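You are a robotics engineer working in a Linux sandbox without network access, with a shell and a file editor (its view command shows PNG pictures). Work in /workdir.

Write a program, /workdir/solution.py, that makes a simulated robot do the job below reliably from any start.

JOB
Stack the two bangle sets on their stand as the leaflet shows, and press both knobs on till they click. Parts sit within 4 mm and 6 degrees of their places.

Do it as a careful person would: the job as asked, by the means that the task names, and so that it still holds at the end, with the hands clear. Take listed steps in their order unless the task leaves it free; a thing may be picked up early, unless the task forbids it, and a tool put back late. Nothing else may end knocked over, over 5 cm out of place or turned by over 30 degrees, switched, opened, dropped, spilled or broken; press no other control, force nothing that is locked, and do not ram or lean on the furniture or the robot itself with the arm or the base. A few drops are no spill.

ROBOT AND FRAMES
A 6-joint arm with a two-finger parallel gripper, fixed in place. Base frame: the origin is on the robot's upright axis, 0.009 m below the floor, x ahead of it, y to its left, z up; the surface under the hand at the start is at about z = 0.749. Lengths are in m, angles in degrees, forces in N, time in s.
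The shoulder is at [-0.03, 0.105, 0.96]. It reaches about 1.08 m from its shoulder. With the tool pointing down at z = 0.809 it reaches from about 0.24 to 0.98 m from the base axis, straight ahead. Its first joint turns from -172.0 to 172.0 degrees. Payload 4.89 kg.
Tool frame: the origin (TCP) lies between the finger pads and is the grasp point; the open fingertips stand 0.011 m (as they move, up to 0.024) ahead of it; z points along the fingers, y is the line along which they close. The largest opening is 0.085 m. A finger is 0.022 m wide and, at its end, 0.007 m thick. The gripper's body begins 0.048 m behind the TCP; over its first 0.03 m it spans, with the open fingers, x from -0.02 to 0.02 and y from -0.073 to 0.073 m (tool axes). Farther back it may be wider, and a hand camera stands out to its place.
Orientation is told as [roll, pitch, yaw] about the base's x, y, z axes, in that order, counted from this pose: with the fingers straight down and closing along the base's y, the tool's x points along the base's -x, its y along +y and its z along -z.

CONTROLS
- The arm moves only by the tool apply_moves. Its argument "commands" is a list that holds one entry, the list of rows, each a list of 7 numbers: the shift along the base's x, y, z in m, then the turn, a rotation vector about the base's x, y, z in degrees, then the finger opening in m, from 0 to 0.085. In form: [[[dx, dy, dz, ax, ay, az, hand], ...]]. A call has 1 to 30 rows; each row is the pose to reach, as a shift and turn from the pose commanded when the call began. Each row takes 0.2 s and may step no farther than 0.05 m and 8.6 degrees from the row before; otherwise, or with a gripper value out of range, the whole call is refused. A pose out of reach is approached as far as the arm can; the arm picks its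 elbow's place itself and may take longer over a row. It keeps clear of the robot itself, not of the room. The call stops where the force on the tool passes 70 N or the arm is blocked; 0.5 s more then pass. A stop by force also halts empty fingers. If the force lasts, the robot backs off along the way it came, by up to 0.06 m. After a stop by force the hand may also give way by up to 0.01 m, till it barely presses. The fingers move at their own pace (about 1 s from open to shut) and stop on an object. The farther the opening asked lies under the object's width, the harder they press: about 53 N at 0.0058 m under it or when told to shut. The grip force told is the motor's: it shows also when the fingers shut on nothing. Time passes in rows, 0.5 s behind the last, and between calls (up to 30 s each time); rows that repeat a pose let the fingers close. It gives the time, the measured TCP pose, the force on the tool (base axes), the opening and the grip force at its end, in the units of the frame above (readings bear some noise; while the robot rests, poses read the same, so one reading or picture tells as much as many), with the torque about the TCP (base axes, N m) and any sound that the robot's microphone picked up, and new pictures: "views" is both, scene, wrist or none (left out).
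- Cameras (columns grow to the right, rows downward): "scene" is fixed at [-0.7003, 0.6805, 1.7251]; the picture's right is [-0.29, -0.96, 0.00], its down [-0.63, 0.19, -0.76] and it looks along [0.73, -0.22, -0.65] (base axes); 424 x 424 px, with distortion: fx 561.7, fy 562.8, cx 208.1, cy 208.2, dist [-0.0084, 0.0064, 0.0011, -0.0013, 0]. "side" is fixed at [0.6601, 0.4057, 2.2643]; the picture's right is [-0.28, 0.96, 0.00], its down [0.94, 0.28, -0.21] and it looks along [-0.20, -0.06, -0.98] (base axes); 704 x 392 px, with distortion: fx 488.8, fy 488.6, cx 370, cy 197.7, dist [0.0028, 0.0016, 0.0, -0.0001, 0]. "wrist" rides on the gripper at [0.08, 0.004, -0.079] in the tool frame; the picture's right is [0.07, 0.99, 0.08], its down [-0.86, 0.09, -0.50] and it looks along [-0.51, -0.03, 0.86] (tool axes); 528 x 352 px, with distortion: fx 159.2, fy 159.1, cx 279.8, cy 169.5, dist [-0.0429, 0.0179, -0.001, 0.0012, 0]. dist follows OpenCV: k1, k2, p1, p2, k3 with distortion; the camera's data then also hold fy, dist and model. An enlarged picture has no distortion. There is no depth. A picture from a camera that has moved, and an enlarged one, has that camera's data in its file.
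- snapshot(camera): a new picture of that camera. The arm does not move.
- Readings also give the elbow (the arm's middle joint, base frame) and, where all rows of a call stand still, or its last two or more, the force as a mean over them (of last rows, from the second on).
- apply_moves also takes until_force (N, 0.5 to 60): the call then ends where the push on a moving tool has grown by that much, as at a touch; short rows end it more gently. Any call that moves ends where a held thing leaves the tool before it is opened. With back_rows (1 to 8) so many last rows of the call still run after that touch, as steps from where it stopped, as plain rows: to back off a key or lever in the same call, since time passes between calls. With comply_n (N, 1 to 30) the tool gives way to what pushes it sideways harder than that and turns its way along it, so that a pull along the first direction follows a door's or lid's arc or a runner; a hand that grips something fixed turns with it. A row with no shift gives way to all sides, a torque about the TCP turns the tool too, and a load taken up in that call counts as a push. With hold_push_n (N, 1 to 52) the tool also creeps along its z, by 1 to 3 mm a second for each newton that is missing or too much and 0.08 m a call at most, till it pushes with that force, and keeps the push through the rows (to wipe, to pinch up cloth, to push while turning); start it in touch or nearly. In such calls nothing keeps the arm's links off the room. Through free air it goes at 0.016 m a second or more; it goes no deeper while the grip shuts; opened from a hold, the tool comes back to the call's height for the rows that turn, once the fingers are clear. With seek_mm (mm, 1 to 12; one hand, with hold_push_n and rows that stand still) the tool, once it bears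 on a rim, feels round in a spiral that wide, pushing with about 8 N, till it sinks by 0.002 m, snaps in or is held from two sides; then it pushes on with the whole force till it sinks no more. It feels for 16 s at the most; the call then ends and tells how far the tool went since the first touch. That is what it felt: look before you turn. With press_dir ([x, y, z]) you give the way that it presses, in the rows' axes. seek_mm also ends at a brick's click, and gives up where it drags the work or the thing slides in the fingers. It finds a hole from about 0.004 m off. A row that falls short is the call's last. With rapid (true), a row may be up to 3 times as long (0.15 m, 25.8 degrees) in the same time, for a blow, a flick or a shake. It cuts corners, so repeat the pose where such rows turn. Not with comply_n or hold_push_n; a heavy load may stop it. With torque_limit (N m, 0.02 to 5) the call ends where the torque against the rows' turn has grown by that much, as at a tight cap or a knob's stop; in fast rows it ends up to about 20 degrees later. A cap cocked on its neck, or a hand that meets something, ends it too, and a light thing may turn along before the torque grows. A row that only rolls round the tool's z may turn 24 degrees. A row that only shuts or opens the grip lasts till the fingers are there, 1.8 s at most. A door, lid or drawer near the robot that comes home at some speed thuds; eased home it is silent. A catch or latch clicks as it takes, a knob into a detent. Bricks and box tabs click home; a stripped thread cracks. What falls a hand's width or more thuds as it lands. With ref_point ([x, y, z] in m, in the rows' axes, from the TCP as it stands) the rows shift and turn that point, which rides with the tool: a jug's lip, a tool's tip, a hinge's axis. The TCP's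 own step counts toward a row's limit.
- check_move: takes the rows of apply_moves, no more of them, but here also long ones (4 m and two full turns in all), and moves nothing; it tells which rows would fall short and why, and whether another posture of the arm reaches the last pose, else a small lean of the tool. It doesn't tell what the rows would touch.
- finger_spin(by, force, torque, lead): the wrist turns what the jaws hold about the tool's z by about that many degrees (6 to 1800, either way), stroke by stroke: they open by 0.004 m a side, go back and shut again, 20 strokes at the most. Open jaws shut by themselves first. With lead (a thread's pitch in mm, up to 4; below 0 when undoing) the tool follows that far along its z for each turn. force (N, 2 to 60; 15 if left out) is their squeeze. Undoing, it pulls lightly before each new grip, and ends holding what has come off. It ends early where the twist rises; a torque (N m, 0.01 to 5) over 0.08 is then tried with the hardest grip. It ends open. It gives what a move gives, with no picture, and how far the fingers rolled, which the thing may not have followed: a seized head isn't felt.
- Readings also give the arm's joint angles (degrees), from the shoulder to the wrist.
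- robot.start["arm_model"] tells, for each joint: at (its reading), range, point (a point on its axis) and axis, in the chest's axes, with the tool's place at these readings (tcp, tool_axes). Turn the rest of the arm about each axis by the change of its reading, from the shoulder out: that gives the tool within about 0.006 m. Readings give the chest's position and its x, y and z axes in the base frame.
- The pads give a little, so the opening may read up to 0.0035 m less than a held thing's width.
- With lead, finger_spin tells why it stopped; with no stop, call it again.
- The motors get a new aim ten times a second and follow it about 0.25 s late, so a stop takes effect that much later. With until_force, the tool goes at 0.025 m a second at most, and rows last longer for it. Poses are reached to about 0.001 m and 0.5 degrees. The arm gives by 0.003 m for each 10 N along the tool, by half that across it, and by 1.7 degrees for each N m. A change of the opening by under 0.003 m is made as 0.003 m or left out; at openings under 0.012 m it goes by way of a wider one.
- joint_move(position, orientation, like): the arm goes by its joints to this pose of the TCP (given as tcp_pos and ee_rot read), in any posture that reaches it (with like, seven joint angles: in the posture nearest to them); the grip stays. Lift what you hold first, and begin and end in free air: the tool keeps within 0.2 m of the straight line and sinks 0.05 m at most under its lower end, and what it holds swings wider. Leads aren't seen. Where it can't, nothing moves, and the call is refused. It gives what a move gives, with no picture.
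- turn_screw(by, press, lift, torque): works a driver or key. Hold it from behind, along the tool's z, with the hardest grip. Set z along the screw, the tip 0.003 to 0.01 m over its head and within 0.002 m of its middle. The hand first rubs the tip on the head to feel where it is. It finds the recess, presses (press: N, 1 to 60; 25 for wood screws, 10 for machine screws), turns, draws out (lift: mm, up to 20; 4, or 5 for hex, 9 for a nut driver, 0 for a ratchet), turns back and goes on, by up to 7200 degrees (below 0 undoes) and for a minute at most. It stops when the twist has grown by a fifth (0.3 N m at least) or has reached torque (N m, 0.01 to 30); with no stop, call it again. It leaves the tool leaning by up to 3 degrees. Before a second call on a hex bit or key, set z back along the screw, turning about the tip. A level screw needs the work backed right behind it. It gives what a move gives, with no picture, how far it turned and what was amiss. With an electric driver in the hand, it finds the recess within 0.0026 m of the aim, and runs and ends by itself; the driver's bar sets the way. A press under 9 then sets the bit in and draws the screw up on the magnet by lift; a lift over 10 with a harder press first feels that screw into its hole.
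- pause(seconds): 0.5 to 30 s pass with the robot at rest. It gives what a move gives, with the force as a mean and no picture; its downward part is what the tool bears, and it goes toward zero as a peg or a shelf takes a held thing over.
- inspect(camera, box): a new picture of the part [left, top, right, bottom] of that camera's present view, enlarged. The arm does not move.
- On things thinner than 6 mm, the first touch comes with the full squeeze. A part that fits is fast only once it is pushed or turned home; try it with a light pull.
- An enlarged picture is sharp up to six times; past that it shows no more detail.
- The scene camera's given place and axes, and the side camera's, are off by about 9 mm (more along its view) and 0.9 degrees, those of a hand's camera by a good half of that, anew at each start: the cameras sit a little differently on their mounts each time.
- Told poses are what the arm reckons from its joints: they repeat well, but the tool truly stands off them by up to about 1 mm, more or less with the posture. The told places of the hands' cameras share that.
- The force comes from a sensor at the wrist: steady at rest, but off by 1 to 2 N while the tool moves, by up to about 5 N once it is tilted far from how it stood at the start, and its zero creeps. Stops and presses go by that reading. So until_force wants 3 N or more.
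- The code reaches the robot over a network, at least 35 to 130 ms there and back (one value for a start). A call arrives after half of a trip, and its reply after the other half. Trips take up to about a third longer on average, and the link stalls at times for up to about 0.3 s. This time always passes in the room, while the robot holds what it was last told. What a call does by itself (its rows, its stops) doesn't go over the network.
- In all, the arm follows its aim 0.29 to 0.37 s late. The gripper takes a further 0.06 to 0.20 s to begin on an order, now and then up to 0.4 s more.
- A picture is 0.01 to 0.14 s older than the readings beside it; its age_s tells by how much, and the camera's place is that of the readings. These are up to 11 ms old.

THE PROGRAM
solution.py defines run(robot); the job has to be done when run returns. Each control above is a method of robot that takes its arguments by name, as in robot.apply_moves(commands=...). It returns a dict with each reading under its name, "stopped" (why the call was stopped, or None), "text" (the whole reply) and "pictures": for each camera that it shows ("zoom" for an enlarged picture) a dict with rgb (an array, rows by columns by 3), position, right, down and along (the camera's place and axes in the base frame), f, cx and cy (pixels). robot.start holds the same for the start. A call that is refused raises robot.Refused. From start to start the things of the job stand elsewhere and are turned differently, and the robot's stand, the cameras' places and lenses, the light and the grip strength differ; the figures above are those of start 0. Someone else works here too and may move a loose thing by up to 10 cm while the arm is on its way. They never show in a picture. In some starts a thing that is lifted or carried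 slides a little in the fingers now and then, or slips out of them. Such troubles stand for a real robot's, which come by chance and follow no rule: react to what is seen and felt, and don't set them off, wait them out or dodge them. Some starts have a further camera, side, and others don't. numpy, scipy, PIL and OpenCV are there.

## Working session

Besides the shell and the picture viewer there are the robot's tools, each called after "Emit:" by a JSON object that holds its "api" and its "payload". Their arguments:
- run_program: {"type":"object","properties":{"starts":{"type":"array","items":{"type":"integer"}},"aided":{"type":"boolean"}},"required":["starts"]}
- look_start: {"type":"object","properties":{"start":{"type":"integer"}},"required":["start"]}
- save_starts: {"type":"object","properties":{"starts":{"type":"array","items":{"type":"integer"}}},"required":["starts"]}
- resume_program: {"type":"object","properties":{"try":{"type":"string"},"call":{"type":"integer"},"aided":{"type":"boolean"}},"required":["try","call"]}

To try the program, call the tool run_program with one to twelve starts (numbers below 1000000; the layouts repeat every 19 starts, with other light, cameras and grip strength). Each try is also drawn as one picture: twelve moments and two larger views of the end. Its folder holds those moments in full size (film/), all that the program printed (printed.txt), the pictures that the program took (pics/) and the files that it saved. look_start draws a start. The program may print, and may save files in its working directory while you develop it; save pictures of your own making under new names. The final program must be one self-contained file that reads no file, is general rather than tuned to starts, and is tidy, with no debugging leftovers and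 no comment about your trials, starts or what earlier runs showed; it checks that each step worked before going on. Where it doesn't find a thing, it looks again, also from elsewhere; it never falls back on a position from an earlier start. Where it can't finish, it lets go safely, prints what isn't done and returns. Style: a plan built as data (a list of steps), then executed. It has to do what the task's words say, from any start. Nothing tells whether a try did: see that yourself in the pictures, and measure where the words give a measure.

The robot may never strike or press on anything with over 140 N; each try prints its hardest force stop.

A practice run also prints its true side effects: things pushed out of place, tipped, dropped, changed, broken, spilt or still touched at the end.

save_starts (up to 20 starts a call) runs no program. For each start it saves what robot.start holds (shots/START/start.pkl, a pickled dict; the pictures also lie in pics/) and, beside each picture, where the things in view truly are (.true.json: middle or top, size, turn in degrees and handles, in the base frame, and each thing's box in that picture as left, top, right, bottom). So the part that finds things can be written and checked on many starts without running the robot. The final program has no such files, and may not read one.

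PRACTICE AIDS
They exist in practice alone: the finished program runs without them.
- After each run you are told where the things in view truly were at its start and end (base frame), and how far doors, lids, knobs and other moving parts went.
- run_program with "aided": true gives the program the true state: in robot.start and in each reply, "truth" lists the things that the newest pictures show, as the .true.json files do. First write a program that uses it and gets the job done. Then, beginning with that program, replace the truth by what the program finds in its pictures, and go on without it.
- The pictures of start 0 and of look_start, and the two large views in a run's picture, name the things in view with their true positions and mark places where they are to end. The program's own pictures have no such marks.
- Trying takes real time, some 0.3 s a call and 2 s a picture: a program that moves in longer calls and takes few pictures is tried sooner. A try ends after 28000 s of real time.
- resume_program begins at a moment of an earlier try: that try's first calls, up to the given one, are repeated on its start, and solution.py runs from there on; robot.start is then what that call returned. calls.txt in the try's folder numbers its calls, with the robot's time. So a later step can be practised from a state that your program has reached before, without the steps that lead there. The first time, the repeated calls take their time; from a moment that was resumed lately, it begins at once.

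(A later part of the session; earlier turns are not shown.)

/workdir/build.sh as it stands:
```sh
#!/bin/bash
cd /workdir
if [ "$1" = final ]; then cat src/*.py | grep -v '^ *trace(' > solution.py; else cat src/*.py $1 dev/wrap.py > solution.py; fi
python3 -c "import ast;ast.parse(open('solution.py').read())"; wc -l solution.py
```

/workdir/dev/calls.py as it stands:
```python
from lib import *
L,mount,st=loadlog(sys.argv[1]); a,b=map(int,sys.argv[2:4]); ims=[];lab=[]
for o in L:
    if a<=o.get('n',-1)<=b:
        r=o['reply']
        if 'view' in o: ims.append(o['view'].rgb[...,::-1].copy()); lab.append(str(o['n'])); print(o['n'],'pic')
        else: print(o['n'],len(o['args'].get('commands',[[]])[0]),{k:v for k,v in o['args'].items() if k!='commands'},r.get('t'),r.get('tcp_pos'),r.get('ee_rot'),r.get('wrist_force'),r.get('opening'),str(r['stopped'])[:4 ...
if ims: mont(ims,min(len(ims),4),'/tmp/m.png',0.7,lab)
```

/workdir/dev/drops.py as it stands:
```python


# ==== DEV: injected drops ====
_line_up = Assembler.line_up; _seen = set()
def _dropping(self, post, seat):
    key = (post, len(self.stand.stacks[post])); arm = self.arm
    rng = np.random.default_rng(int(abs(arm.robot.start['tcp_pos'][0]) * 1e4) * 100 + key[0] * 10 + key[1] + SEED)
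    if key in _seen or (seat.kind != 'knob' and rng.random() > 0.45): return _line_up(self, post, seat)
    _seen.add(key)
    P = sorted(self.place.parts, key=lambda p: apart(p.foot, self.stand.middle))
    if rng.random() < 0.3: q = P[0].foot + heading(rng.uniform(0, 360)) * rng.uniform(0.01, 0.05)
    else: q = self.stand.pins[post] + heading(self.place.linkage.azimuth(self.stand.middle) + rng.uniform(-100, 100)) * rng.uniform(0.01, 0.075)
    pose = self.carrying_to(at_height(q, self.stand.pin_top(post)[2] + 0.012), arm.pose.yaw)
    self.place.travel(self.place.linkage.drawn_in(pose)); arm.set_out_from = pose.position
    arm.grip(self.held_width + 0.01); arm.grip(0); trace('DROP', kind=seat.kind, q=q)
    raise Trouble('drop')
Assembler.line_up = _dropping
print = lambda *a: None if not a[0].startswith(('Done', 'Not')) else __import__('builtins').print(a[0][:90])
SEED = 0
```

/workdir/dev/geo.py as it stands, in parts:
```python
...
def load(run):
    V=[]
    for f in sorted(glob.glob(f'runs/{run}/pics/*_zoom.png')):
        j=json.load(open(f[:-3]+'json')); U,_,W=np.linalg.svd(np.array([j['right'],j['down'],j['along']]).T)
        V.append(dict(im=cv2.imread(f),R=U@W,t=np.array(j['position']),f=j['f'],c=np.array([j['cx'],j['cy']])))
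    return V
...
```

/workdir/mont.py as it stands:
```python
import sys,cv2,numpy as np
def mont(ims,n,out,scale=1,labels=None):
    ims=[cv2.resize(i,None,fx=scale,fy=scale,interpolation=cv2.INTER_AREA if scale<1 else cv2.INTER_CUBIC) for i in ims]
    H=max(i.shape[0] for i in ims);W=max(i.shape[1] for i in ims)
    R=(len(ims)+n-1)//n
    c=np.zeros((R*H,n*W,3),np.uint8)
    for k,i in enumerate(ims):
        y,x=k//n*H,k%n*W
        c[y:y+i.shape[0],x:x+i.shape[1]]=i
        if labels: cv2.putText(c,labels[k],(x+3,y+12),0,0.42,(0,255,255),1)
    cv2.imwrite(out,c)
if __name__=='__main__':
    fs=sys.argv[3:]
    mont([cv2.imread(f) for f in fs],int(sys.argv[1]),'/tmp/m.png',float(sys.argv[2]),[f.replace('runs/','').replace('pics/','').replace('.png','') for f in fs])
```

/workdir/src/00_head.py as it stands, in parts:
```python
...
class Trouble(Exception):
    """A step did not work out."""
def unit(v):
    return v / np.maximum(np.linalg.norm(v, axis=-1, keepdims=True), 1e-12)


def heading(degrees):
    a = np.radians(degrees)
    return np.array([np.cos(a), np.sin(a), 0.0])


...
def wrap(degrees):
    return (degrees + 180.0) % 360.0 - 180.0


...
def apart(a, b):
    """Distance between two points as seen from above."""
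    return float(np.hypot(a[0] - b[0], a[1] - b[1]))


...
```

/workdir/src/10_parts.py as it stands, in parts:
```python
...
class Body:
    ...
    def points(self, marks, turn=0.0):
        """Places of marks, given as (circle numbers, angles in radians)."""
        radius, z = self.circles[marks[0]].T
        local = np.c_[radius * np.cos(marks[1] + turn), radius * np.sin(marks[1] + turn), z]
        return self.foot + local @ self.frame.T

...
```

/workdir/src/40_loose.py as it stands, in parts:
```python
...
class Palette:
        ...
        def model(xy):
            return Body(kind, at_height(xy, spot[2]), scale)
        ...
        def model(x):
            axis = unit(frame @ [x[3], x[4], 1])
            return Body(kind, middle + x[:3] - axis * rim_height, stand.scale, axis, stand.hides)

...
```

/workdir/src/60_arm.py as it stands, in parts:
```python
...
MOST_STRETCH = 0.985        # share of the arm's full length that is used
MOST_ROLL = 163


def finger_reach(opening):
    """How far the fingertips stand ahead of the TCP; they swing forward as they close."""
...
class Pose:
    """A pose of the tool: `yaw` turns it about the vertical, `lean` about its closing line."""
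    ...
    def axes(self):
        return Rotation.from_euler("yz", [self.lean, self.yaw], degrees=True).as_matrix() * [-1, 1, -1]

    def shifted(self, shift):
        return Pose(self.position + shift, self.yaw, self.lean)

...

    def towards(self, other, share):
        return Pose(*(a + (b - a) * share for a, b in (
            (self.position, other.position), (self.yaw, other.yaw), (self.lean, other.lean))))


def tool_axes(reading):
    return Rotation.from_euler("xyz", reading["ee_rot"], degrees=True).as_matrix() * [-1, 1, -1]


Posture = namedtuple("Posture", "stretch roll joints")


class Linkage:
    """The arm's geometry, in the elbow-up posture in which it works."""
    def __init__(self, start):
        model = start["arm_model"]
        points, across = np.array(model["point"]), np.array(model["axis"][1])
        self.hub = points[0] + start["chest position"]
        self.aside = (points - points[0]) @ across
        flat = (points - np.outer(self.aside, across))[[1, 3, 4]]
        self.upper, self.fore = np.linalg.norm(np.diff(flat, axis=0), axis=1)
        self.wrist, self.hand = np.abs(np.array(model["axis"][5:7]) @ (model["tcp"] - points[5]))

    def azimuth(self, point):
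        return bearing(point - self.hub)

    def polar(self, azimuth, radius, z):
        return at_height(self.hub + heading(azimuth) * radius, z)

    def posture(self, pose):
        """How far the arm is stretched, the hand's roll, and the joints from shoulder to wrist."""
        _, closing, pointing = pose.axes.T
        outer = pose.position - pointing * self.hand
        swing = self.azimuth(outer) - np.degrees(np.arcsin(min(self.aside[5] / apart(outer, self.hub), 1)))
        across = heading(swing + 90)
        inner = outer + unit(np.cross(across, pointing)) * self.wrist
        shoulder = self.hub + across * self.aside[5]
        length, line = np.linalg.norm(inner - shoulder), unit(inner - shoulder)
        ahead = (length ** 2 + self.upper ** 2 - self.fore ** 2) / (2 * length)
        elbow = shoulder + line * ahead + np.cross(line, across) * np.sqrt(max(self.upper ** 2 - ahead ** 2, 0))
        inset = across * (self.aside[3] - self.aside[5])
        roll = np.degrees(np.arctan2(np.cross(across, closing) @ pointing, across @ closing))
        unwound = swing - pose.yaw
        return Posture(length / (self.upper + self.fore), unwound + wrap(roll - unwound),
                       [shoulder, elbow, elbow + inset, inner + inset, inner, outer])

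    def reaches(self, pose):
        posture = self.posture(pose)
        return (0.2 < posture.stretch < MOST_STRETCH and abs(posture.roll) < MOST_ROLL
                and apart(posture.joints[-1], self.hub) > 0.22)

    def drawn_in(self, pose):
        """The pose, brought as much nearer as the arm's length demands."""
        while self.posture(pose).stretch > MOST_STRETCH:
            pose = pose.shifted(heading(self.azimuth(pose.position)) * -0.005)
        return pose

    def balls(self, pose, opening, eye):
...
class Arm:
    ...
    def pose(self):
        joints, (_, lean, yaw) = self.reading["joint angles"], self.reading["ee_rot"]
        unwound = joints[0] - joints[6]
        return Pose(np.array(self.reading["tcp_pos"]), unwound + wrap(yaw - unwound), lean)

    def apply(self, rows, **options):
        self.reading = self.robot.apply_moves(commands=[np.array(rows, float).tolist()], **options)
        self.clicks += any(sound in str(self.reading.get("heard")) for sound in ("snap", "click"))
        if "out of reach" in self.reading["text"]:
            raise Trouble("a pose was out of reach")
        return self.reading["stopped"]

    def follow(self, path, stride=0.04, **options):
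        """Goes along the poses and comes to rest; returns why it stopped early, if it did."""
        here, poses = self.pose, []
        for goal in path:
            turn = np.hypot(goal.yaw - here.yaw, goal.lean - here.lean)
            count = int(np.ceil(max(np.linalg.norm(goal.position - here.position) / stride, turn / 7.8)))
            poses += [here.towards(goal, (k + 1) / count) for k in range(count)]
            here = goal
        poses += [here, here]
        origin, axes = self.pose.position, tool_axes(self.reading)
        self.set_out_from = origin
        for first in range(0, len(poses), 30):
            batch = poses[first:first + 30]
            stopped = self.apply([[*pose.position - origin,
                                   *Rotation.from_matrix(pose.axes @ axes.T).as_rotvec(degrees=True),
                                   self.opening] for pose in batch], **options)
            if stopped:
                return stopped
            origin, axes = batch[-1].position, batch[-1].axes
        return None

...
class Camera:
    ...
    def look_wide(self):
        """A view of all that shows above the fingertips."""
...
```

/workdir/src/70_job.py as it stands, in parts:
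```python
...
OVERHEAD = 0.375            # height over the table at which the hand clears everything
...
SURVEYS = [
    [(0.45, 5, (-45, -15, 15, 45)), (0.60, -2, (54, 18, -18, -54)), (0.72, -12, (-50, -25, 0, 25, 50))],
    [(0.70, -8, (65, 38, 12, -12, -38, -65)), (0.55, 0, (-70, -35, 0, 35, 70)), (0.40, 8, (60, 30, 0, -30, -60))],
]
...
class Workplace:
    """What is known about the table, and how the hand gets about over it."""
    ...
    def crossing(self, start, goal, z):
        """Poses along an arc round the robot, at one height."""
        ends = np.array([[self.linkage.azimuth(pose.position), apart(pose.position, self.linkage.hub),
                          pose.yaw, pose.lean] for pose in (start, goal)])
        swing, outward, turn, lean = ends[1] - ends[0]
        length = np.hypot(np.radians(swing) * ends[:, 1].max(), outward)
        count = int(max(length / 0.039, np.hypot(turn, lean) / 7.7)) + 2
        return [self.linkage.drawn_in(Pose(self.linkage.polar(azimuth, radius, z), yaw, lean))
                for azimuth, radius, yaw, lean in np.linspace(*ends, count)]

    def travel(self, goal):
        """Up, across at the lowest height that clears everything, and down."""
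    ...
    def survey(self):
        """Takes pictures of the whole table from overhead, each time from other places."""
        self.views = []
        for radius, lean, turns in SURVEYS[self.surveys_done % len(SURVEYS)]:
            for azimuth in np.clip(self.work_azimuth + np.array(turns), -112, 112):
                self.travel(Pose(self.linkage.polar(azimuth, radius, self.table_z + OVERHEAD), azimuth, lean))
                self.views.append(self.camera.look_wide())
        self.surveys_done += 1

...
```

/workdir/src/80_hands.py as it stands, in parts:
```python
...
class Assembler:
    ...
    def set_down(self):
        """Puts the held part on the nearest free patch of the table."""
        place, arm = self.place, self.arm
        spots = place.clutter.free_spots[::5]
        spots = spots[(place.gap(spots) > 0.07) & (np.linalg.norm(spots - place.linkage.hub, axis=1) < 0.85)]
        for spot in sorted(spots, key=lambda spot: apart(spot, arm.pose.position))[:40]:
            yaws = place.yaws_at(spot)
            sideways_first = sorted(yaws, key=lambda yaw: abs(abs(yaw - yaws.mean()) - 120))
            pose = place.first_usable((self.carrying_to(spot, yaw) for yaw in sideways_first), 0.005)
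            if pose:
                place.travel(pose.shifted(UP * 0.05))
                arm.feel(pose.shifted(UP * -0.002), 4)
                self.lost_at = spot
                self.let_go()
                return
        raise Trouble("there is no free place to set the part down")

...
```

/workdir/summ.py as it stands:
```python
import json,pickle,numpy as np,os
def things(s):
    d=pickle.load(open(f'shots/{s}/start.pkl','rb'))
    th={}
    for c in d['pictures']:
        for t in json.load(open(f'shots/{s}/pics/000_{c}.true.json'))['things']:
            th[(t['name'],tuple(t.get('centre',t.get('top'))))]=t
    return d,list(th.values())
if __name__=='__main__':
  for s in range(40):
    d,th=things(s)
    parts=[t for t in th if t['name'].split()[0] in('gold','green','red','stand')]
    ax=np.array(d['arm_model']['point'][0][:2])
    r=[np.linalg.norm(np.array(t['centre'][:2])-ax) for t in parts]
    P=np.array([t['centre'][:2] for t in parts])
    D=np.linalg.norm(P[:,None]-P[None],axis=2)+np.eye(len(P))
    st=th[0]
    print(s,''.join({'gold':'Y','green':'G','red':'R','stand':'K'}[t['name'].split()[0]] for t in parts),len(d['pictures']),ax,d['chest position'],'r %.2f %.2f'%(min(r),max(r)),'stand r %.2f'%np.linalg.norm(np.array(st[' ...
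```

Emit:
{"api": "run_program", "payload": {"starts": [23], "aided": true}}

```text
start 23: the program ran to its end; ended at 10 s after 51 calls; force stops 0; side effects: none; picture: runs/015_start23/film.png
truly, at the start (base frame, m): bangle stand middle [0.29, 0.556, 0.798], turned 29.0 degrees; gold bangle middle [0.019, 0.573, 0.752], turned 4.0 degrees; gold bangle middle [0.591, 0.152, 0.752], turned -121.0 degrees; green bangle middle [0.091, 0.672, 0.751], turned 149.0 degrees; green bangle middle [0.363, 0.187, 0.751], turned -175.0 degrees; red bangle middle [0.259, 0.284, 0.751], turned -19.0 degrees; red bangle middle [0.461, 0.356, 0.751], turned -127.0 degrees; green bangle middle [-0.08, 0.657, 0.751], turned 114.0 degrees; green bangle middle [0.174, 0.613, 0.751], turned 136.0 degrees; gold bangle middle [0.066, 0.451, 0.752], turned -49.0 degrees; gold bangle middle [0.489, 0.496, 0.752], turned -40.0 degrees; stand knob middle [0.077, 0.843, 0.762], turned -115.0 degrees; stand knob middle [0.689, 0.273, 0.762], turned 155.0 degrees; blue bangle middle [0.535, 0.422, 0.751], turned 122.0 degrees; leaflet middle [0.449, 0.799, 0.887], turned -42.0 degrees
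truly, at the end (base frame, m): bangle stand middle [0.29, 0.556, 0.798], turned 29.0 degrees; gold bangle middle [0.019, 0.573, 0.752], turned 4.0 degrees; gold bangle middle [0.591, 0.152, 0.752], turned -121.0 degrees; green bangle middle [0.091, 0.672, 0.751], turned 149.0 degrees; green bangle middle [0.363, 0.187, 0.751], turned -175.0 degrees; red bangle middle [0.259, 0.284, 0.751], turned -19.0 degrees; red bangle middle [0.461, 0.356, 0.751], turned -127.0 degrees; green bangle middle [-0.08, 0.657, 0.751], turned 114.0 degrees; green bangle middle [0.174, 0.613, 0.751], turned 136.0 degrees; gold bangle middle [0.066, 0.451, 0.752], turned -49.0 degrees; gold bangle middle [0.489, 0.496, 0.752], turned -40.0 degrees; stand knob middle [0.077, 0.843, 0.762], turned -115.0 degrees; stand knob middle [0.689, 0.273, 0.762], turned 155.0 degrees; blue bangle middle [0.535, 0.422, 0.751], turned 122.0 degrees
would fall short: row 7, 8, 9, 10, 11, 12, 13, 14, 15, 16, 17, 18, 19, 20, 21, 22, 23 (row 7: the arm would meet the robot's body; short by 0.06 m and 7.0 degrees; no clear posture reaches the last pose from here) ['stopped', 'text', 'would fall short', 'truth', 'pictures']
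0.8 -110:earlyB -70:0.26B -30:0.26B 0:0.26B 30:0.26B 50:0.26B 70:0.26B 90:0.26B 110:0.26B 130:earlyB
0.93 -110:earlyB -70:- -30:- 0:- 30:- 50:- 70:0.32B 90:0.34B 110:0.38B 130:earlyB
1.02 -110:earlyB -70:- -30:- 0:- 30:- 50:- 70:0.36B 90:0.38B 110:0.42B 130:earlyB
1.125 -110:earlyB -70:- -30:- 0:- 30:- 50:- 70:0.38B 90:0.38B 110:0.44B 130:earlyB
1.22 -110:earlyB -70:0.38B -30:- 0:- 30:- 50:- 70:0.38B 90:0.38B 110:0.42B 130:earlyB
```

```bash
cd /workdir; cat > dev/probe.py <<'E'


def run(robot):
    import re, pickle
    place = Workplace(robot); arm = place.arm; K = place.linkage; out = []
    def check(poses):
        o, A = arm.pose.position, tool_axes(arm.reading)
        r = robot.check_move(commands=[[[*map(float, p.position - o), *map(float, Rotation.from_matrix(p.axes @ A.T).as_rotvec(degrees=True)), 0.085] for p in poses]])
        m = re.findall(r'row (\d+)', r['text']); k = int(m[0]) - 1 if m else len(poses)
        out.extend((p.position, p.yaw, p.lean, i == k, r['text'] if i == k else '') for i, p in enumerate(poses[:k + 1]))
        return k, r['text']
    place.travel(Pose(K.polar(10, 0.55, 1.15), 10, 0))
    for z in (0.82, 0.93, 1.05, 1.2):
        line = []
        for r in (0.28, 0.33, 0.38, 0.43, 0.48, 0.55, 0.65, 0.75):
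            res = []
            for way in (-1, 1):
                az = 10 + way * np.arange(0, 150, 5)
                k, text = check([Pose(K.polar(a, r, z), a, 0) for a in az])
                res.append(('%d%s' % (az[k], '' if 'body' in text else '?')) if k < len(az) else '-')
            line.append('%.2f:%s' % (r, ','.join(res)))
        print(z, ' '.join(line))
    pickle.dump(out, open('probe.pkl', 'wb'))
E
./build.sh dev/probe.py; cd dev; python3 - <<'E'
from lib import *
out=[]
for s in range(0,38):
    try: st=pickle.load(open(f'/workdir/shots/{s}/start.pkl','rb'))
    except Exception: continue
    class R: start=st; Refused=KeyError
    W=Workplace(R); out.append((s,round(W.work_azimuth)))
print(out); print(W.linkage.hub, list(st), st['arm_model'].keys())
E
```

```text
1586 solution.py
[(0, 47), (1, 48), (2, 45), (3, -19), (4, 70), (5, 56), (6, 33), (7, 68), (8, 24), (9, 75), (10, 46), (11, 47), (12, 25), (13, 21), (14, 49), (15, 24), (16, 42), (17, 45), (18, 37), (19, 44), (20, 31), (21, 45), (22, -24), (23, 67), (24, 55), (25, 33), (26, 69), (27, 23), (28, 71), (29, 50), (30, 51), (31, 25), (32, 16), (33, 49), (34, 31), (35, 46), (36, 52), (37, 35)]
[0.0599 0.0001 0.9601] ['stopped', 'text', 't', 'tcp_pos', 'ee_rot', 'wrist_force', 'moment', 'opening', 'grasp_force', 'joint angles', 'elbow', 'chest position', 'chest axes', 'pictures', 'arm_model'] dict_keys(['at', 'range', 'point', 'axis', 'slides', 'tcp', 'tool_axes'])
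```

Emit:
{"api": "run_program", "payload": {"starts": [23], "aided": true}}

```text
start 23: the program ran to its end; ended at 12 s after 65 calls; force stops 0; side effects: none; picture: runs/016_start23/film.png
truly, at the start (base frame, m): bangle stand middle [0.29, 0.556, 0.798], turned 29.0 degrees; gold bangle middle [0.019, 0.573, 0.752], turned 4.0 degrees; gold bangle middle [0.591, 0.152, 0.752], turned -121.0 degrees; green bangle middle [0.091, 0.672, 0.751], turned 149.0 degrees; green bangle middle [0.363, 0.187, 0.751], turned -175.0 degrees; red bangle middle [0.259, 0.284, 0.751], turned -19.0 degrees; red bangle middle [0.461, 0.356, 0.751], turned -127.0 degrees; green bangle middle [-0.08, 0.657, 0.751], turned 114.0 degrees; green bangle middle [0.174, 0.613, 0.751], turned 136.0 degrees; gold bangle middle [0.066, 0.451, 0.752], turned -49.0 degrees; gold bangle middle [0.489, 0.496, 0.752], turned -40.0 degrees; stand knob middle [0.077, 0.843, 0.762], turned -115.0 degrees; stand knob middle [0.689, 0.273, 0.762], turned 155.0 degrees; blue bangle middle [0.535, 0.422, 0.751], turned 122.0 degrees; leaflet middle [0.449, 0.799, 0.887], turned -42.0 degrees
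truly, at the end (base frame, m): bangle stand middle [0.29, 0.556, 0.798], turned 29.0 degrees; gold bangle middle [0.019, 0.573, 0.752], turned 4.0 degrees; gold bangle middle [0.591, 0.152, 0.752], turned -121.0 degrees; green bangle middle [0.091, 0.672, 0.751], turned 149.0 degrees; green bangle middle [0.363, 0.187, 0.751], turned -175.0 degrees; red bangle middle [0.259, 0.284, 0.751], turned -19.0 degrees; red bangle middle [0.461, 0.356, 0.751], turned -127.0 degrees; green bangle middle [-0.08, 0.657, 0.751], turned 114.0 degrees; green bangle middle [0.174, 0.613, 0.751], turned 136.0 degrees; gold bangle middle [0.066, 0.451, 0.752], turned -49.0 degrees; gold bangle middle [0.489, 0.496, 0.752], turned -40.0 degrees; stand knob middle [0.077, 0.843, 0.762], turned -115.0 degrees; stand knob middle [0.689, 0.273, 0.762], turned 155.0 degrees
0.82 0.28:-90,115 0.33:-85,135 0.38:-90,145 0.43:-95,145 0.48:-100,145 0.55:-95,140 0.65:-105,140 0.75:-115,135
0.93 0.28:-90,60 0.33:-90,65 0.38:-90,110 0.43:-95,130 0.48:-100,140 0.55:-105,140 0.65:-100,140 0.75:-105,140
1.05 0.28:-90,60 0.33:-90,60 0.38:-90,65 0.43:-95,110 0.48:-100,125 0.55:-105,140 0.65:-100,140 0.75:-105,140
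1.2 0.28:-65,60 0.33:-70,60 0.38:-75,70 0.43:-95,110 0.48:-100,125 0.55:-105,140 0.65:-100,140 0.75:-110,135
```

```bash
cd /workdir/dev; cat > t22.py <<'E'
from lib import *
K=Linkage(pickle.load(open('/workdir/shots/23/start.pkl','rb')))
D=pickle.load(open('/workdir/runs/016_start23/probe.pkl','rb'))
im=np.full((700,1400,3),255,np.uint8)
for p,yaw,lean,bad,text in D:
    J=K.posture(Pose(p,yaw,lean)).joints
    for k,j in enumerate((1,2)):
        cv2.circle(im,(int(700*k+350+J[j][0]*700),int(350-J[j][1]*700)),4 if bad else 1,(0,0,255) if bad else (0,0,0),-1)
for k in (0,1):
    for v in np.arange(-.4,.41,.1):
        c=(255,200,200) if abs(v)>0.01 else (255,0,0)
        cv2.line(im,(int(700*k+350+v*700),0),(int(700*k+350+v*700),700),c); cv2.line(im,(700*k,int(350+v*700)),(700*k+700,int(350+v*700)),c)
cv2.imwrite('/tmp/m.png',im)
print([d[4][-130:] for d in D if d[3]][10:16])
E
python3 t22.py
```

```text
[" (row 22: the arm would meet the robot's body; short by 0.004 m and 0.0 degrees; no clear posture reaches the last pose from here)", " (row 27: the arm would meet the robot's body; short by 0.004 m and 0.0 degrees; no clear posture reaches the last pose from here)", ' no clear posture reaches the last pose from here; it does with the tool turned by [21.0, -21.0, 0.0] degrees about the base axes)', " (row 27: the arm would meet the robot's body; short by 0.038 m and 4.0 degrees; no clear posture reaches the last pose from here)", 's; no clear posture reaches the last pose from here; it does with the tool turned by [15.0, 0.0, 0.0] degrees about the base axes)', " (row 26: the arm would meet the robot's body; short by 0.008 m and 1.0 degrees; no clear posture reaches the last pose from here)"]
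```

View /tmp/m.png

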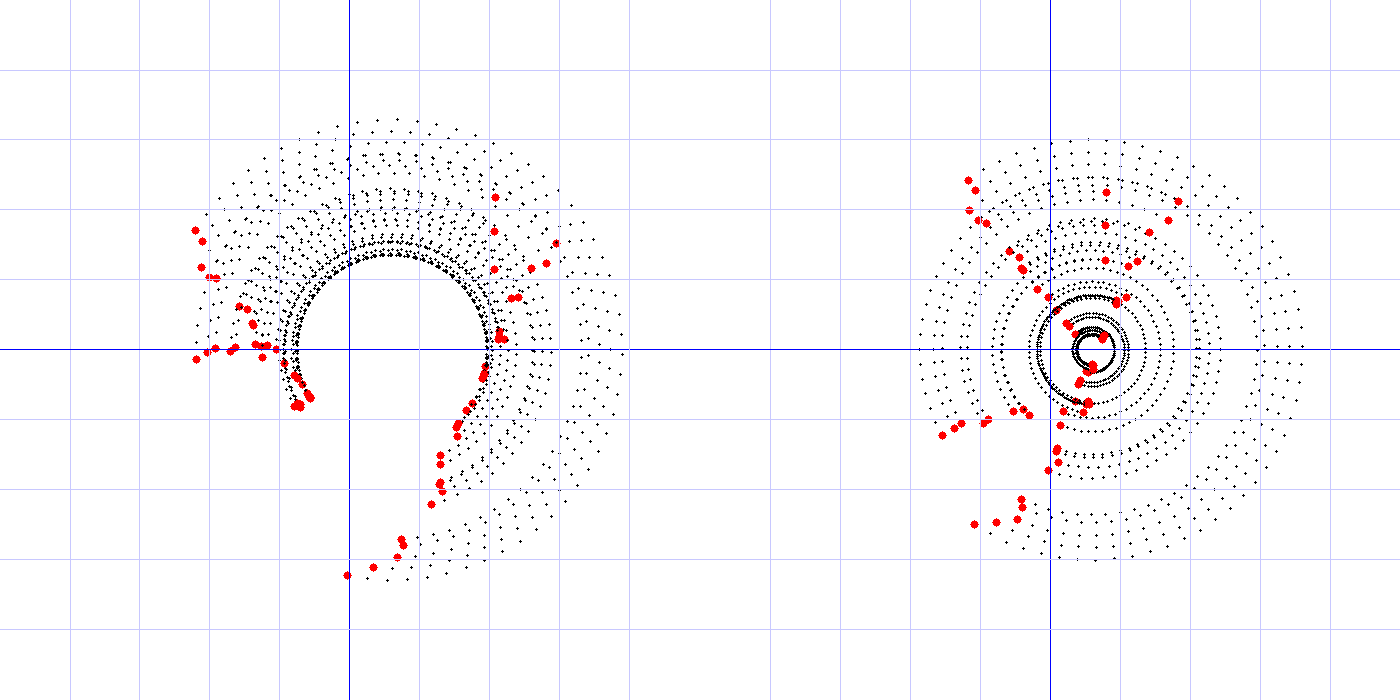

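```bash
cd /workdir; sed -i 's/for z in (0.82, 0.93, 1.05, 1.2)/for z in (0.93, 1.2)/' dev/probe.py; ./build.sh dev/probe.py
```

```text
1586 solution.py
```

Emit:
{"api": "run_program", "payload": {"starts": [3,9,13], "aided": true}}

```text
start 3: the program ran to its end; ended at 7 s after 33 calls; force stops 0; side effects: none; picture: runs/017_start3/film.png
truly, at the start (base frame, m): bangle stand middle [0.514, -0.275, 0.803], turned -20.0 degrees; gold bangle middle [0.639, -0.096, 0.755], turned -124.0 degrees; gold bangle middle [0.749, -0.082, 0.755], turned -67.0 degrees; green bangle middle [0.451, -0.081, 0.753], turned -142.0 degrees; green bangle middle [0.509, 0.136, 0.753], turned -175.0 degrees; red bangle middle [0.441, -0.647, 0.753], turned -170.0 degrees; red bangle middle [0.936, 0.037, 0.753], turned -152.0 degrees; green bangle middle [0.744, -0.382, 0.753], turned -14.0 degrees; green bangle middle [0.761, 0.101, 0.753], turned -140.0 degrees; gold bangle middle [0.499, -0.46, 0.755], turned -83.0 degrees; gold bangle middle [0.6, -0.584, 0.755], turned 114.0 degrees; stand knob middle [0.65, 0.258, 0.764], turned 6.0 degrees; stand knob middle [0.727, -0.573, 0.764], turned -40.0 degrees
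truly, at the end (base frame, m): bangle stand middle [0.514, -0.275, 0.803], turned -20.0 degrees; gold bangle middle [0.639, -0.096, 0.755], turned -124.0 degrees; gold bangle middle [0.749, -0.082, 0.755], turned -67.0 degrees; green bangle middle [0.451, -0.081, 0.753], turned -142.0 degrees; green bangle middle [0.509, 0.136, 0.753], turned -175.0 degrees; red bangle middle [0.441, -0.647, 0.753], turned -170.0 degrees; red bangle middle [0.936, 0.037, 0.753], turned -152.0 degrees; green bangle middle [0.744, -0.382, 0.753], turned -14.0 degrees; green bangle middle [0.761, 0.101, 0.753], turned -140.0 degrees; gold bangle middle [0.499, -0.46, 0.755], turned -83.0 degrees; gold bangle middle [0.6, -0.584, 0.755], turned 114.0 degrees; stand knob middle [0.65, 0.258, 0.764], turned 6.0 degrees; stand knob middle [0.727, -0.573, 0.764], turned -40.0 degrees
0.93 0.28:-90,60 0.33:-90,65 0.38:-90,110 0.43:-95,130 0.48:-100,140 0.55:-105,140 0.65:-100,140 0.75:-105,140
1.2 0.28:-85,60 0.33:-85,60 0.38:-85,65 0.43:-90,110 0.48:-90,125 0.55:-105,140 0.65:-100,140 0.75:-110,135

start 9: the program ran to its end; ended at 10 s after 33 calls; force stops 0; side effects: none; picture: runs/017_start9/film.png
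truly, at the start (base frame, m): bangle stand middle [0.287, 0.577, 0.798], turned -36.0 degrees; gold bangle middle [0.481, 0.608, 0.75], turned -151.0 degrees; gold bangle middle [0.294, 0.727, 0.75], turned -55.0 degrees; green bangle middle [0.035, 0.803, 0.749], turned -131.0 degrees; green bangle middle [0.577, 0.382, 0.749], turned -58.0 degrees; red bangle middle [0.727, 0.363, 0.749], turned 48.0 degrees; red bangle middle [0.309, 0.426, 0.749], turned -98.0 degrees; green bangle middle [0.54, 0.473, 0.749], turned -116.0 degrees; green bangle middle [0.181, 0.428, 0.749], turned -65.0 degrees; gold bangle middle [0.012, 0.611, 0.75], turned 87.0 degrees; gold bangle middle [0.132, 0.966, 0.75], turned -38.0 degrees; stand knob middle [-0.08, 0.687, 0.76], turned -42.0 degrees; stand knob middle [0.38, 0.66, 0.76], turned 164.0 degrees
truly, at the end (base frame, m): bangle stand middle [0.287, 0.577, 0.798], turned -36.0 degrees; gold bangle middle [0.481, 0.608, 0.75], turned -151.0 degrees; gold bangle middle [0.294, 0.727, 0.75], turned -55.0 degrees; green bangle middle [0.035, 0.803, 0.749], turned -131.0 degrees; green bangle middle [0.577, 0.382, 0.749], turned -58.0 degrees; red bangle middle [0.727, 0.363, 0.749], turned 48.0 degrees; red bangle middle [0.309, 0.426, 0.749], turned -98.0 degrees; green bangle middle [0.54, 0.473, 0.749], turned -116.0 degrees; green bangle middle [0.181, 0.428, 0.749], turned -65.0 degrees; gold bangle middle [0.012, 0.611, 0.75], turned 87.0 degrees; gold bangle middle [0.132, 0.966, 0.75], turned -38.0 degrees; stand knob middle [-0.08, 0.687, 0.76], turned -42.0 degrees; stand knob middle [0.38, 0.66, 0.76], turned 164.0 degrees; face wash tube middle [0.598, 0.144, 0.836], turned -115.0 degrees; spray bottle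 middle [0.468, 0.243, 0.877], turned -43.0 degrees
0.93 0.28:-90,60 0.33:-90,65 0.38:-90,110 0.43:-95,130 0.48:-100,140 0.55:-105,140 0.65:-100,140 0.75:-105,140
1.2 0.28:-65,60 0.33:-70,60 0.38:-80,65 0.43:-95,110 0.48:-100,125 0.55:-105,140 0.65:-100,140 0.75:-110,135

start 13: the program ran to its end; ended at 6 s after 33 calls; force stops 0; side effects: none; picture: runs/017_start13/film.png
truly, at the start (base frame, m): bangle stand middle [0.737, 0.297, 0.788], turned -71.0 degrees; gold bangle middle [0.71, 0.062, 0.743], turned -44.0 degrees; gold bangle middle [0.948, 0.295, 0.743], turned -38.0 degrees; green bangle middle [0.766, 0.466, 0.742], turned 149.0 degrees; green bangle middle [0.944, 0.021, 0.742], turned -114.0 degrees; red bangle middle [0.543, 0.507, 0.742], turned 0.0 degrees; red bangle middle [0.849, 0.137, 0.742], turned 116.0 degrees; green bangle middle [1.073, 0.068, 0.742], turned 144.0 degrees; green bangle middle [0.836, 0.371, 0.742], turned -96.0 degrees; gold bangle middle [0.358, 0.483, 0.743], turned 6.0 degrees; gold bangle middle [0.669, 0.518, 0.743], turned 133.0 degrees; stand knob middle [0.686, 0.656, 0.752], turned 114.0 degrees; stand knob middle [0.641, 0.158, 0.752], turned 136.0 degrees
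truly, at the end (base frame, m): bangle stand middle [0.737, 0.297, 0.788], turned -71.0 degrees; gold bangle middle [0.71, 0.062, 0.743], turned -44.0 degrees; gold bangle middle [0.948, 0.295, 0.743], turned -38.0 degrees; green bangle middle [0.766, 0.466, 0.742], turned 149.0 degrees; green bangle middle [0.944, 0.021, 0.742], turned -114.0 degrees; red bangle middle [0.543, 0.507, 0.742], turned 0.0 degrees; red bangle middle [0.849, 0.137, 0.742], turned 116.0 degrees; green bangle middle [1.073, 0.068, 0.742], turned 144.0 degrees; green bangle middle [0.836, 0.371, 0.742], turned -96.0 degrees; gold bangle middle [0.358, 0.483, 0.743], turned 6.0 degrees; gold bangle middle [0.669, 0.518, 0.743], turned 133.0 degrees; stand knob middle [0.686, 0.656, 0.752], turned 114.0 degrees; stand knob middle [0.641, 0.158, 0.752], turned 136.0 degrees
0.93 0.28:-90,60 0.33:-90,65 0.38:-90,110 0.43:-95,130 0.48:-100,140 0.55:-105,145 0.65:-100,140 0.75:-105,140
1.2 0.28:-80,60 0.33:-75,60 0.38:-75,65 0.43:-80,110 0.48:-100,125 0.55:-105,140 0.65:-100,140 0.75:-110,135
```

```bash
cd /workdir; cat > dev/ed.py <<'E'
def sub(f,a,b,n=1):
    f='/workdir/'+f; s=open(f).read(); assert s.count(a)>=1,(f,a); assert n==0 or s.count(a)==n,(a,s.count(a)); open(f,'w').write(s.replace(a,b))
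A,J,H,P='src/60_arm.py','src/70_job.py','src/80_hands.py','src/90_plan.py'
E
sed -i 's/drawn_in/eased/g' src/*.py dev/drops.py; cd dev; python3 - <<'E'
from ed import *
sub(A,'''MOST_ROLL = 163
''','''MOST_ROLL = 163
# How far the upper arm may lean back at each azimuth before it comes near the robot's body.
BACK_LEANS = {-95: -90, -88: -12, -75: 4, -52: 40, 38: 40, 58: 12, 105: 6, 125: -6, 135: -90}
''')
sub(A,'''        """How far the arm is stretched, the hand's roll, and the joints from shoulder to wrist."""
''','''        """The arm's posture in this pose."""
''')
sub(A,'''Posture = namedtuple("Posture", "stretch roll joints")
''','''# `cramped`: the upper arm is near the body; `folded`: the hand is near the forearm.
Posture = namedtuple("Posture", "stretch roll cramped folded joints")
''')
sub(A,'''        return Posture(length / (self.upper + self.fore), unwound + wrap(roll - unwound),
                       [shoulder, elbow, elbow + inset, inner + inset, inner, outer])
''','''        back_lean = np.degrees(np.arcsin(unit(shoulder - elbow) @ heading(swing)))
        return Posture(stretch=length / (self.upper + self.fore), roll=unwound + wrap(roll - unwound),
                       cramped=back_lean > np.interp(self.azimuth(outer), *zip(*BACK_LEANS.items())),
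                       folded=pointing @ across < -0.7,
                       joints=[shoulder, elbow, elbow + inset, inner + inset, inner, outer])
''')
sub(A,'''        return (0.2 < posture.stretch < MOST_STRETCH and abs(posture.roll) < MOST_ROLL
                and apart(posture.joints[-1], self.hub) > 0.22)
''','''        return (0.2 < posture.stretch < MOST_STRETCH and abs(posture.roll) < MOST_ROLL
                and not (posture.cramped or posture.folded or any(map(pose.is_like, self.barred)))
                and apart(posture.joints[-1], self.hub) > 0.22
                and apart(pose.position - 0.08 * pose.axes[:, 2], self.hub) > 0.275)
''')
sub(A,'''        """The pose, brought as much nearer as the arm's length demands."""
        while self.posture(pose).stretch > MOST_STRETCH:
            pose = pose.shifted(heading(self.azimuth(pose.position)) * -0.005)
        return pose
''','''        """The pose, as much nearer or farther as the arm's length and the robot's body demand."""
        outward = heading(self.azimuth(pose.position)) * 0.005
        for _ in range(100):
            posture = self.posture(pose)
            if posture.stretch < MOST_STRETCH and not posture.cramped:
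                break
            pose = pose.shifted(outward if posture.stretch < MOST_STRETCH else -outward)
        return pose
''')
sub(A,'''(model["tcp"] - points[5]))
''','''(model["tcp"] - points[5]))
        self.barred = []        # poses that the arm has failed to reach
''')
sub(A,'''    def towards(self''','''    def is_like(self, other):
        return (apart(self.position, other.position) < 0.02
                and abs(self.yaw - other.yaw) < 25 and abs(self.lean - other.lean) < 5)

    def towards(self''')
sub(A,'''        if "out of reach" in self.reading["text"]:
            raise Trouble("a pose was out of reach")
        return self.reading["stopped"]
''','''        return self.reading["stopped"]
''')
sub(A,'''            if stopped:
                return stopped
            origin''','''            if "out of reach" in self.reading["text"]:
                self.linkage.barred.append(here)
                return "a pose was out of reach"
            if stopped:
                return stopped
            origin''')
sub(J,'''np.array(turns), -112, 112):
                self.travel(Pose(self.linkage.polar(azimuth, radius, self.table_z + OVERHEAD), azimuth, lean))
                self.views.append(self.camera.look_wide())
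''','''np.array(turns), -82, 115):
                position = self.linkage.polar(azimuth, radius, self.table_z + OVERHEAD)
                pose = self.linkage.eased(Pose(position, azimuth, lean))
                if self.linkage.reaches(pose):
                    self.travel(pose)
                    self.views.append(self.camera.look_wide())
''')
E
cat > t23.py <<'E'
from lib import *
K=Linkage(pickle.load(open('/workdir/shots/23/start.pkl','rb')))
for f in glob.glob('/workdir/runs/01[67]_*/probe.pkl'):
    D=pickle.load(open(f,'rb'))
    print(f,[(round(y),round(apart(p,K.hub),2),p[2]) for p,y,l,bad,_ in D if bad and K.reaches(Pose(p,y,l))], sum(not K.reaches(Pose(p,y,l)) for p,y,l,bad,_ in D if not bad),len(D))
for w in (-24,20,50,75):
  for S in SURVEYS:
    print(w,[ (round(apart(p.position,K.hub)-r,2) if K.reaches(p) else 'X') for r,lean,turns in S for a in np.clip(w+np.array(turns),-82,115) for p in [K.eased(Pose(K.polar(a,r,1.125),a,lean))]])
t=time.time(); [K.posture(Pose(K.polar(10,.5,1),0,0)) for _ in range(1000)]; print(time.time()-t)
E
python3 t23.py
```

```text
/workdir/runs/017_start9/probe.pkl [] 95 684
/workdir/runs/017_start13/probe.pkl [] 96 685
/workdir/runs/017_start3/probe.pkl [] 101 689
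/workdir/runs/016_start23/probe.pkl [] 196 1414
-24 [0.0, 0.0, 0.0, 0.0, 0.0, 0.0, 0.0, 0.0, 0.0, 0.0, 0.0, 0.0, 0.0]
-24 [0.0, 0.0, 0.0, 0.0, 0.0, 0.0, 0.0, 0.0, 0.0, 0.0, 0.0, 0.0, -0.0, 0.0, 0.0, 0.11]
20 [0.0, 0.0, 0.0, 0.0, 0.0, 0.0, 0.0, 0.0, 0.0, 0.0, 0.0, 0.0, 0.0]
20 [0.0, 0.0, 0.0, 0.0, -0.0, 0.0, 0.0, 0.0, 0.0, 0.0, 0.0, 0.01, 0.0, 0.0, -0.0, -0.0]
50 [0.0, 0.0, 0.0, 0.0, 0.0, 0.0, 0.0, 0.0, 0.0, 0.0, 0.0, 0.0, 0.0]
50 [0.0, 0.0, 0.0, 0.0, 0.0, 0.0, 0.0, 0.0, 0.0, 0.0, 0.0, 0.05, 0.01, 0.0, 0.0, -0.0]
75 [0.0, 0.0, 0.0, 0.04, 0.0, -0.0, 0.0, 0.0, 0.0, 0.0, 0.0, 0.0, 0.0]
75 [0.0, 0.0, -0.0, -0.0, 0.0, -0.0, 0.0, 0.0, 0.0, 0.0, 0.0, 0.08, 0.04, 0.01, 0.0, 0.0]
0.12132000923156738
```

```bash
cd /workdir/dev; python3 - <<'E'
from ed import *
sub(H,'abs(abs(yaw - yaws.mean()) - 120))','abs(yaw - yaws.mean() + 110))')
E
cd ..; ./build.sh dev/knobs.py
```

```text
1610 solution.py
```

Emit:
{"api": "run_program", "payload": {"starts": [20,23], "aided": true}}

```text
start 20: the program ran to its end; ended at 314 s after 171 calls; force stops 0; side effects: none; picture: runs/018_start20/film.png
truly, at the start (base frame, m): bangle stand middle [0.49, 0.378, 0.8], turned 25.0 degrees; gold bangle middle [0.298, 0.532, 0.756], turned 61.0 degrees; gold bangle middle [0.473, 0.55, 0.756], turned 163.0 degrees; green bangle middle [0.216, 0.461, 0.754], turned 42.0 degrees; green bangle middle [0.432, 0.184, 0.754], turned 140.0 degrees; red bangle middle [0.356, 0.453, 0.754], turned -21.0 degrees; red bangle middle [0.335, 0.211, 0.754], turned -91.0 degrees; green bangle middle [0.282, 0.784, 0.754], turned 177.0 degrees; green bangle middle [0.222, 0.621, 0.754], turned 38.0 degrees; gold bangle middle [0.721, 0.235, 0.756], turned 114.0 degrees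; gold bangle middle [0.6, 0.24, 0.756], turned 108.0 degrees; stand knob middle [0.433, 0.622, 0.765], turned -128.0 degrees; stand knob middle [0.529, 0.018, 0.765], turned 73.0 degrees; blue bangle middle [0.664, 0.403, 0.754], turned 103.0 degrees
truly, at the end (base frame, m): bangle stand middle [0.49, 0.378, 0.8], turned 25.0 degrees; gold bangle middle [0.298, 0.532, 0.756], turned 61.0 degrees; gold bangle middle [0.473, 0.55, 0.756], turned 163.0 degrees; green bangle middle [0.216, 0.461, 0.754], turned 42.0 degrees; green bangle middle [0.432, 0.184, 0.754], turned 140.0 degrees; red bangle middle [0.356, 0.453, 0.754], turned -21.0 degrees; red bangle middle [0.335, 0.211, 0.754], turned -91.0 degrees; green bangle middle [0.282, 0.784, 0.754], turned 177.0 degrees; green bangle middle [0.222, 0.621, 0.754], turned 38.0 degrees; gold bangle middle [0.721, 0.235, 0.756], turned 114.0 degrees; gold bangle middle [0.6, 0.24, 0.756], turned 108.0 degrees; stand knob middle [0.443, 0.356, 0.859], turned 43.0 degrees; stand knob middle [0.537, 0.4, 0.859], turned -51.0 degrees; leaflet middle [0.692, 0.607, 0.873], turned -48.0 degrees; blue bangle middle [0.664, 0.403, 0.754], turned 103.0 degrees
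Done:  and both knobs.

start 23: the program ran to its end; ended at 309 s after 166 calls; force stops 0; side effects: none; picture: runs/018_start23/film.png
truly, at the start (base frame, m): bangle stand middle [0.29, 0.556, 0.798], turned 29.0 degrees; gold bangle middle [0.019, 0.573, 0.752], turned 4.0 degrees; gold bangle middle [0.591, 0.152, 0.752], turned -121.0 degrees; green bangle middle [0.091, 0.672, 0.751], turned 149.0 degrees; green bangle middle [0.363, 0.187, 0.751], turned -175.0 degrees; red bangle middle [0.259, 0.284, 0.751], turned -19.0 degrees; red bangle middle [0.461, 0.356, 0.751], turned -127.0 degrees; green bangle middle [-0.08, 0.657, 0.751], turned 114.0 degrees; green bangle middle [0.174, 0.613, 0.751], turned 136.0 degrees; gold bangle middle [0.066, 0.451, 0.752], turned -49.0 degrees; gold bangle middle [0.489, 0.496, 0.752], turned -40.0 degrees; stand knob middle [0.077, 0.843, 0.762], turned -115.0 degrees; stand knob middle [0.689, 0.273, 0.762], turned 155.0 degrees; blue bangle middle [0.535, 0.422, 0.751], turned 122.0 degrees; leaflet middle [0.449, 0.799, 0.887], turned -42.0 degrees
truly, at the end (base frame, m): bangle stand middle [0.29, 0.556, 0.798], turned 29.0 degrees; gold bangle middle [0.019, 0.573, 0.752], turned 4.0 degrees; gold bangle middle [0.591, 0.152, 0.752], turned -121.0 degrees; green bangle middle [0.091, 0.672, 0.751], turned 149.0 degrees; green bangle middle [0.363, 0.187, 0.751], turned -175.0 degrees; red bangle middle [0.259, 0.284, 0.751], turned -19.0 degrees; red bangle middle [0.461, 0.356, 0.751], turned -127.0 degrees; green bangle middle [-0.08, 0.657, 0.751], turned 114.0 degrees; green bangle middle [0.174, 0.613, 0.751], turned 136.0 degrees; gold bangle middle [0.066, 0.451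, 0.752], turned -49.0 degrees; gold bangle middle [0.489, 0.496, 0.752], turned -40.0 degrees; stand knob middle [0.33, 0.37, 0.762], turned -120.0 degrees; stand knob middle [0.28, 0.702, 0.762], turned 64.0 degrees; leaflet middle [0.449, 0.799, 0.887], turned -42.0 degrees; purple bangle middle [0.183, 0.739, 0.751], turned 115.0 degrees
Not done: set a knob on post 1; press the knob on post 1 till it clicks; set a knob on pos
```

```bash
cd /workdir; for r in runs/018_start*; do echo == $r; grep -E "TROUBLE|DROP|!!|fallen|slid|picked|Error" $r/trace.txt | cut -c1-130 | head -22; done
```

```text
== runs/018_start20
[47] picked hold=[ 0.0112  0.      0.0349 26.9   ] width=0.0237 lean=-26.9
[52] DROP kind=knob q=[0.5669 0.0917 0.843 ]
[52] TROUBLE step=set a knob on post 1 why=drop
[59] fallen kind=knob score=0.9782041 most=0.9724 foot=[0.5541 0.0816 0.0256] tilt=129.2609
[69] picked hold=[  -0.0018    0.        0.0098 -117.4609] width=0.0539 lean=-11.8
[73] TROUBLE step=set a knob on post 1 why=the part had to be set level first
[79] fallen kind=knob score=0.9743832 most=0.9598 foot=[ 0.5583  0.1199 -0.0005] tilt=0.3555
[86] picked hold=[0.0005 0.     0.0346 0.1   ] width=0.0237 lean=-0.1
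[103] !! t=189.7 stopped in row 6: the force on the tool changed by as much as was asked; the commanded pose now lies on the row's
[113] picked hold=[ 0.0111  0.      0.0346 26.9   ] width=0.0237 lean=-26.9
[119] DROP kind=knob q=[0.6081 0.1356 0.843 ]
[119] TROUBLE step=set a knob on post 2 why=drop
[126] fallen kind=knob score=0.9393814 most=1.0 foot=[0.6163 0.1313 0.0257] tilt=128.996
[133] picked hold=[  -0.0011    0.        0.0098 -117.1963] width=0.0539 lean=-11.8
[137] TROUBLE step=set a knob on post 2 why=the part had to be set level first
[143] fallen kind=knob score=0.92694926 most=0.9674 foot=[ 0.6043  0.1261 -0.0006] tilt=0.2928
[152] picked hold=[-0.0002  0.      0.0348 -0.4   ] width=0.0237 lean=0.4
[169] !! t=310.4 stopped in row 6: the force on the tool changed by as much as was asked; the commanded pose now lies on the row's
== runs/018_start23
[47] picked hold=[ 0.0116  0.      0.0357 26.8   ] width=0.0247 lean=-26.8
[52] DROP kind=knob q=[0.3271 0.3668 0.8429]
[52] TROUBLE step=set a knob on post 1 why=drop
[59] fallen kind=knob score=0.9937903 most=0.72 foot=None tilt=None
[61] TROUBLE step=set a knob on post 1 why=the part was no longer in its place
[67] fallen kind=knob score=0.9967068 most=0.72 foot=None tilt=None
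[76] picked hold=[-0.0005  0.      0.0372  0.1   ] width=0.0247 lean=-0.1
[84] TROUBLE step=set a knob on post 1 why=the part did not go down on its post
[94] TROUBLE step=set a knob on post 1 why=the part did not go down on its post
[107] fallen kind=knob score=0.989701 most=0.7363 foot=[0.3257 0.7784 0.0441] tilt=84.9888
[116] TROUBLE step=set a knob on post 1 why=the part was not gripped
[123] fallen kind=knob score=1.0 most=0.72 foot=None tilt=None
[132] picked hold=[-0.0004  0.      0.0366 -0.1   ] width=0.0247 lean=0.1
[140] TROUBLE step=set a knob on post 1 why=the part did not go down on its post
[150] TROUBLE step=set a knob on post 1 why=the part did not go down on its post
[163] fallen kind=knob score=0.98986477 most=0.7416 foot=[0.325  0.7963 0.0346] tilt=55.5332
[165] TROUBLE step=set a knob on post 1 why=the part was no longer in its place
```

```bash
cd /workdir; grep -E "^\[(3[0-9]|7[6-9]|8[0-9]|9[0-4]|13[0-9]|140)\]" runs/018_start23/trace.txt | grep -v choose | cut -c1-220; grep -E "hold|pin|slid" runs/013_start23/trace.txt | cut -c1-220; python3 dev/calls.py 018_start23 55 84 | tail -9
```

```text
[38] cal errors=[0.0001 0.0002 0.0003 0.0003 0.0001 0.0003]
[38] stand pins=[[0.3382 0.5817 0.8429] [0.2417 0.5316 0.8429]] scale=0.9884 z=0.7441 mount=[ 0.0039 -0.0045  0.0018 -0.0042 -0.0082  0.0158] parts=blgogogogogrgrgrgrknknpurere
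[76] picked hold=[-0.0005  0.      0.0372  0.1   ] width=0.0247 lean=-0.1
[78] pin d=[[-0.0012  0.001   0.    ]]
[78] hold hold=[-0.0005  0.      0.0372  0.1   ] dx=-0.0007 y=-0.0018 size=1.0029 matched=0.8763
[84] down short=0.0056
[84] TROUBLE step=set a knob on post 1 why=the part did not go down on its post
[88] pin d=[[0.0003 0.0001 0.    ]]
[88] hold hold=[-0.0012 -0.0018  0.0372  0.1   ] dx=0.0004 y=-0.0018 size=1.0025 matched=0.883
[94] down short=0.0051
[94] TROUBLE step=set a knob on post 1 why=the part did not go down on its post
[132] picked hold=[-0.0004  0.      0.0366 -0.1   ] width=0.0247 lean=0.1
[134] pin d=[[-0.0002 -0.0002  0.    ]]
[134] hold hold=[-0.0004  0.      0.0366 -0.1   ] dx=-0.0009 y=-0.0025 size=0.9985 matched=0.9338
[140] down short=0.0061
[140] TROUBLE step=set a knob on post 1 why=the part did not go down on its post
[38] stand pins=[[0.3378 0.582  0.8428] [0.2421 0.5307 0.8428]] scale=0.9874 z=0.744 mount=[ 0.0036 -0.0048  0.0023 -0.0045 -0.0047  0.0038] parts=blgogogogogrgrgrgrknknpurere
[72] pin d=[[-0.0004  0.0007  0.    ]]
[72] hold hold=[ 0.      0.      0.0372 -0.1   ] dx=-0.0001 y=-0.0007 size=1.0026 matched=0.9853
[119] pin d=[[0.0003 0.     0.    ]]
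[119] hold hold=[0.0019 0.     0.0367 3.5294] dx=-0.0004 y=-0.0009 size=0.9741 matched=0.9577
[119] slid found=[-0.0009 -0.0012  0.0403  4.8228] matched=0.9855
76 2 {} 146.0 [0.689, 0.2751, 0.7813] [0.2, -0.1, 172.1] [-0.6, 0.3, 0.3] 0.0244 None 
77 21 {} 151.0 [0.2868, 0.5882, 0.9021] [-0.2, 0.0, 172.6] [-0.1, 0.2, 0.0] 0.0244 None 
78 pic
79 4 {} 152.7 [0.3378, 0.5802, 0.9017] [-0.2, 0.0, 172.6] [-0.4, 0.2, -0.1] 0.0244 None 
80 3 {} 154.0 [0.3391, 0.5808, 0.8941] [0.3, -0.5, 172.1] [-0.3, 0.3, 0.2] 0.0244 None 
81 3 {} 155.4 [0.3377, 0.5809, 0.8938] [-0.2, 0.0, 172.6] [0.1, 0.3, 0.0] 0.0244 None 
82 3 {} 156.7 [0.3377, 0.5809, 0.8938] [-0.2, 0.0, 172.6] [0.1, 0.1, 0.4] 0.0244 None 
83 9 {'until_force': 5} 158.7 [0.3375, 0.5815, 0.8868] [0.3, 0.0, 172.6] [-0.4, 0.3, 0.1] 0.0244 stopped in row 7: the force on the tool  
84 5 {'until_force': 12} 160.3 [0.3377, 0.5811, 0.8867] [-0.3, -0.3, 172.7] [0.0, 0.1, 0.7] 0.0244 stopped in row 5: the force on the tool  
```

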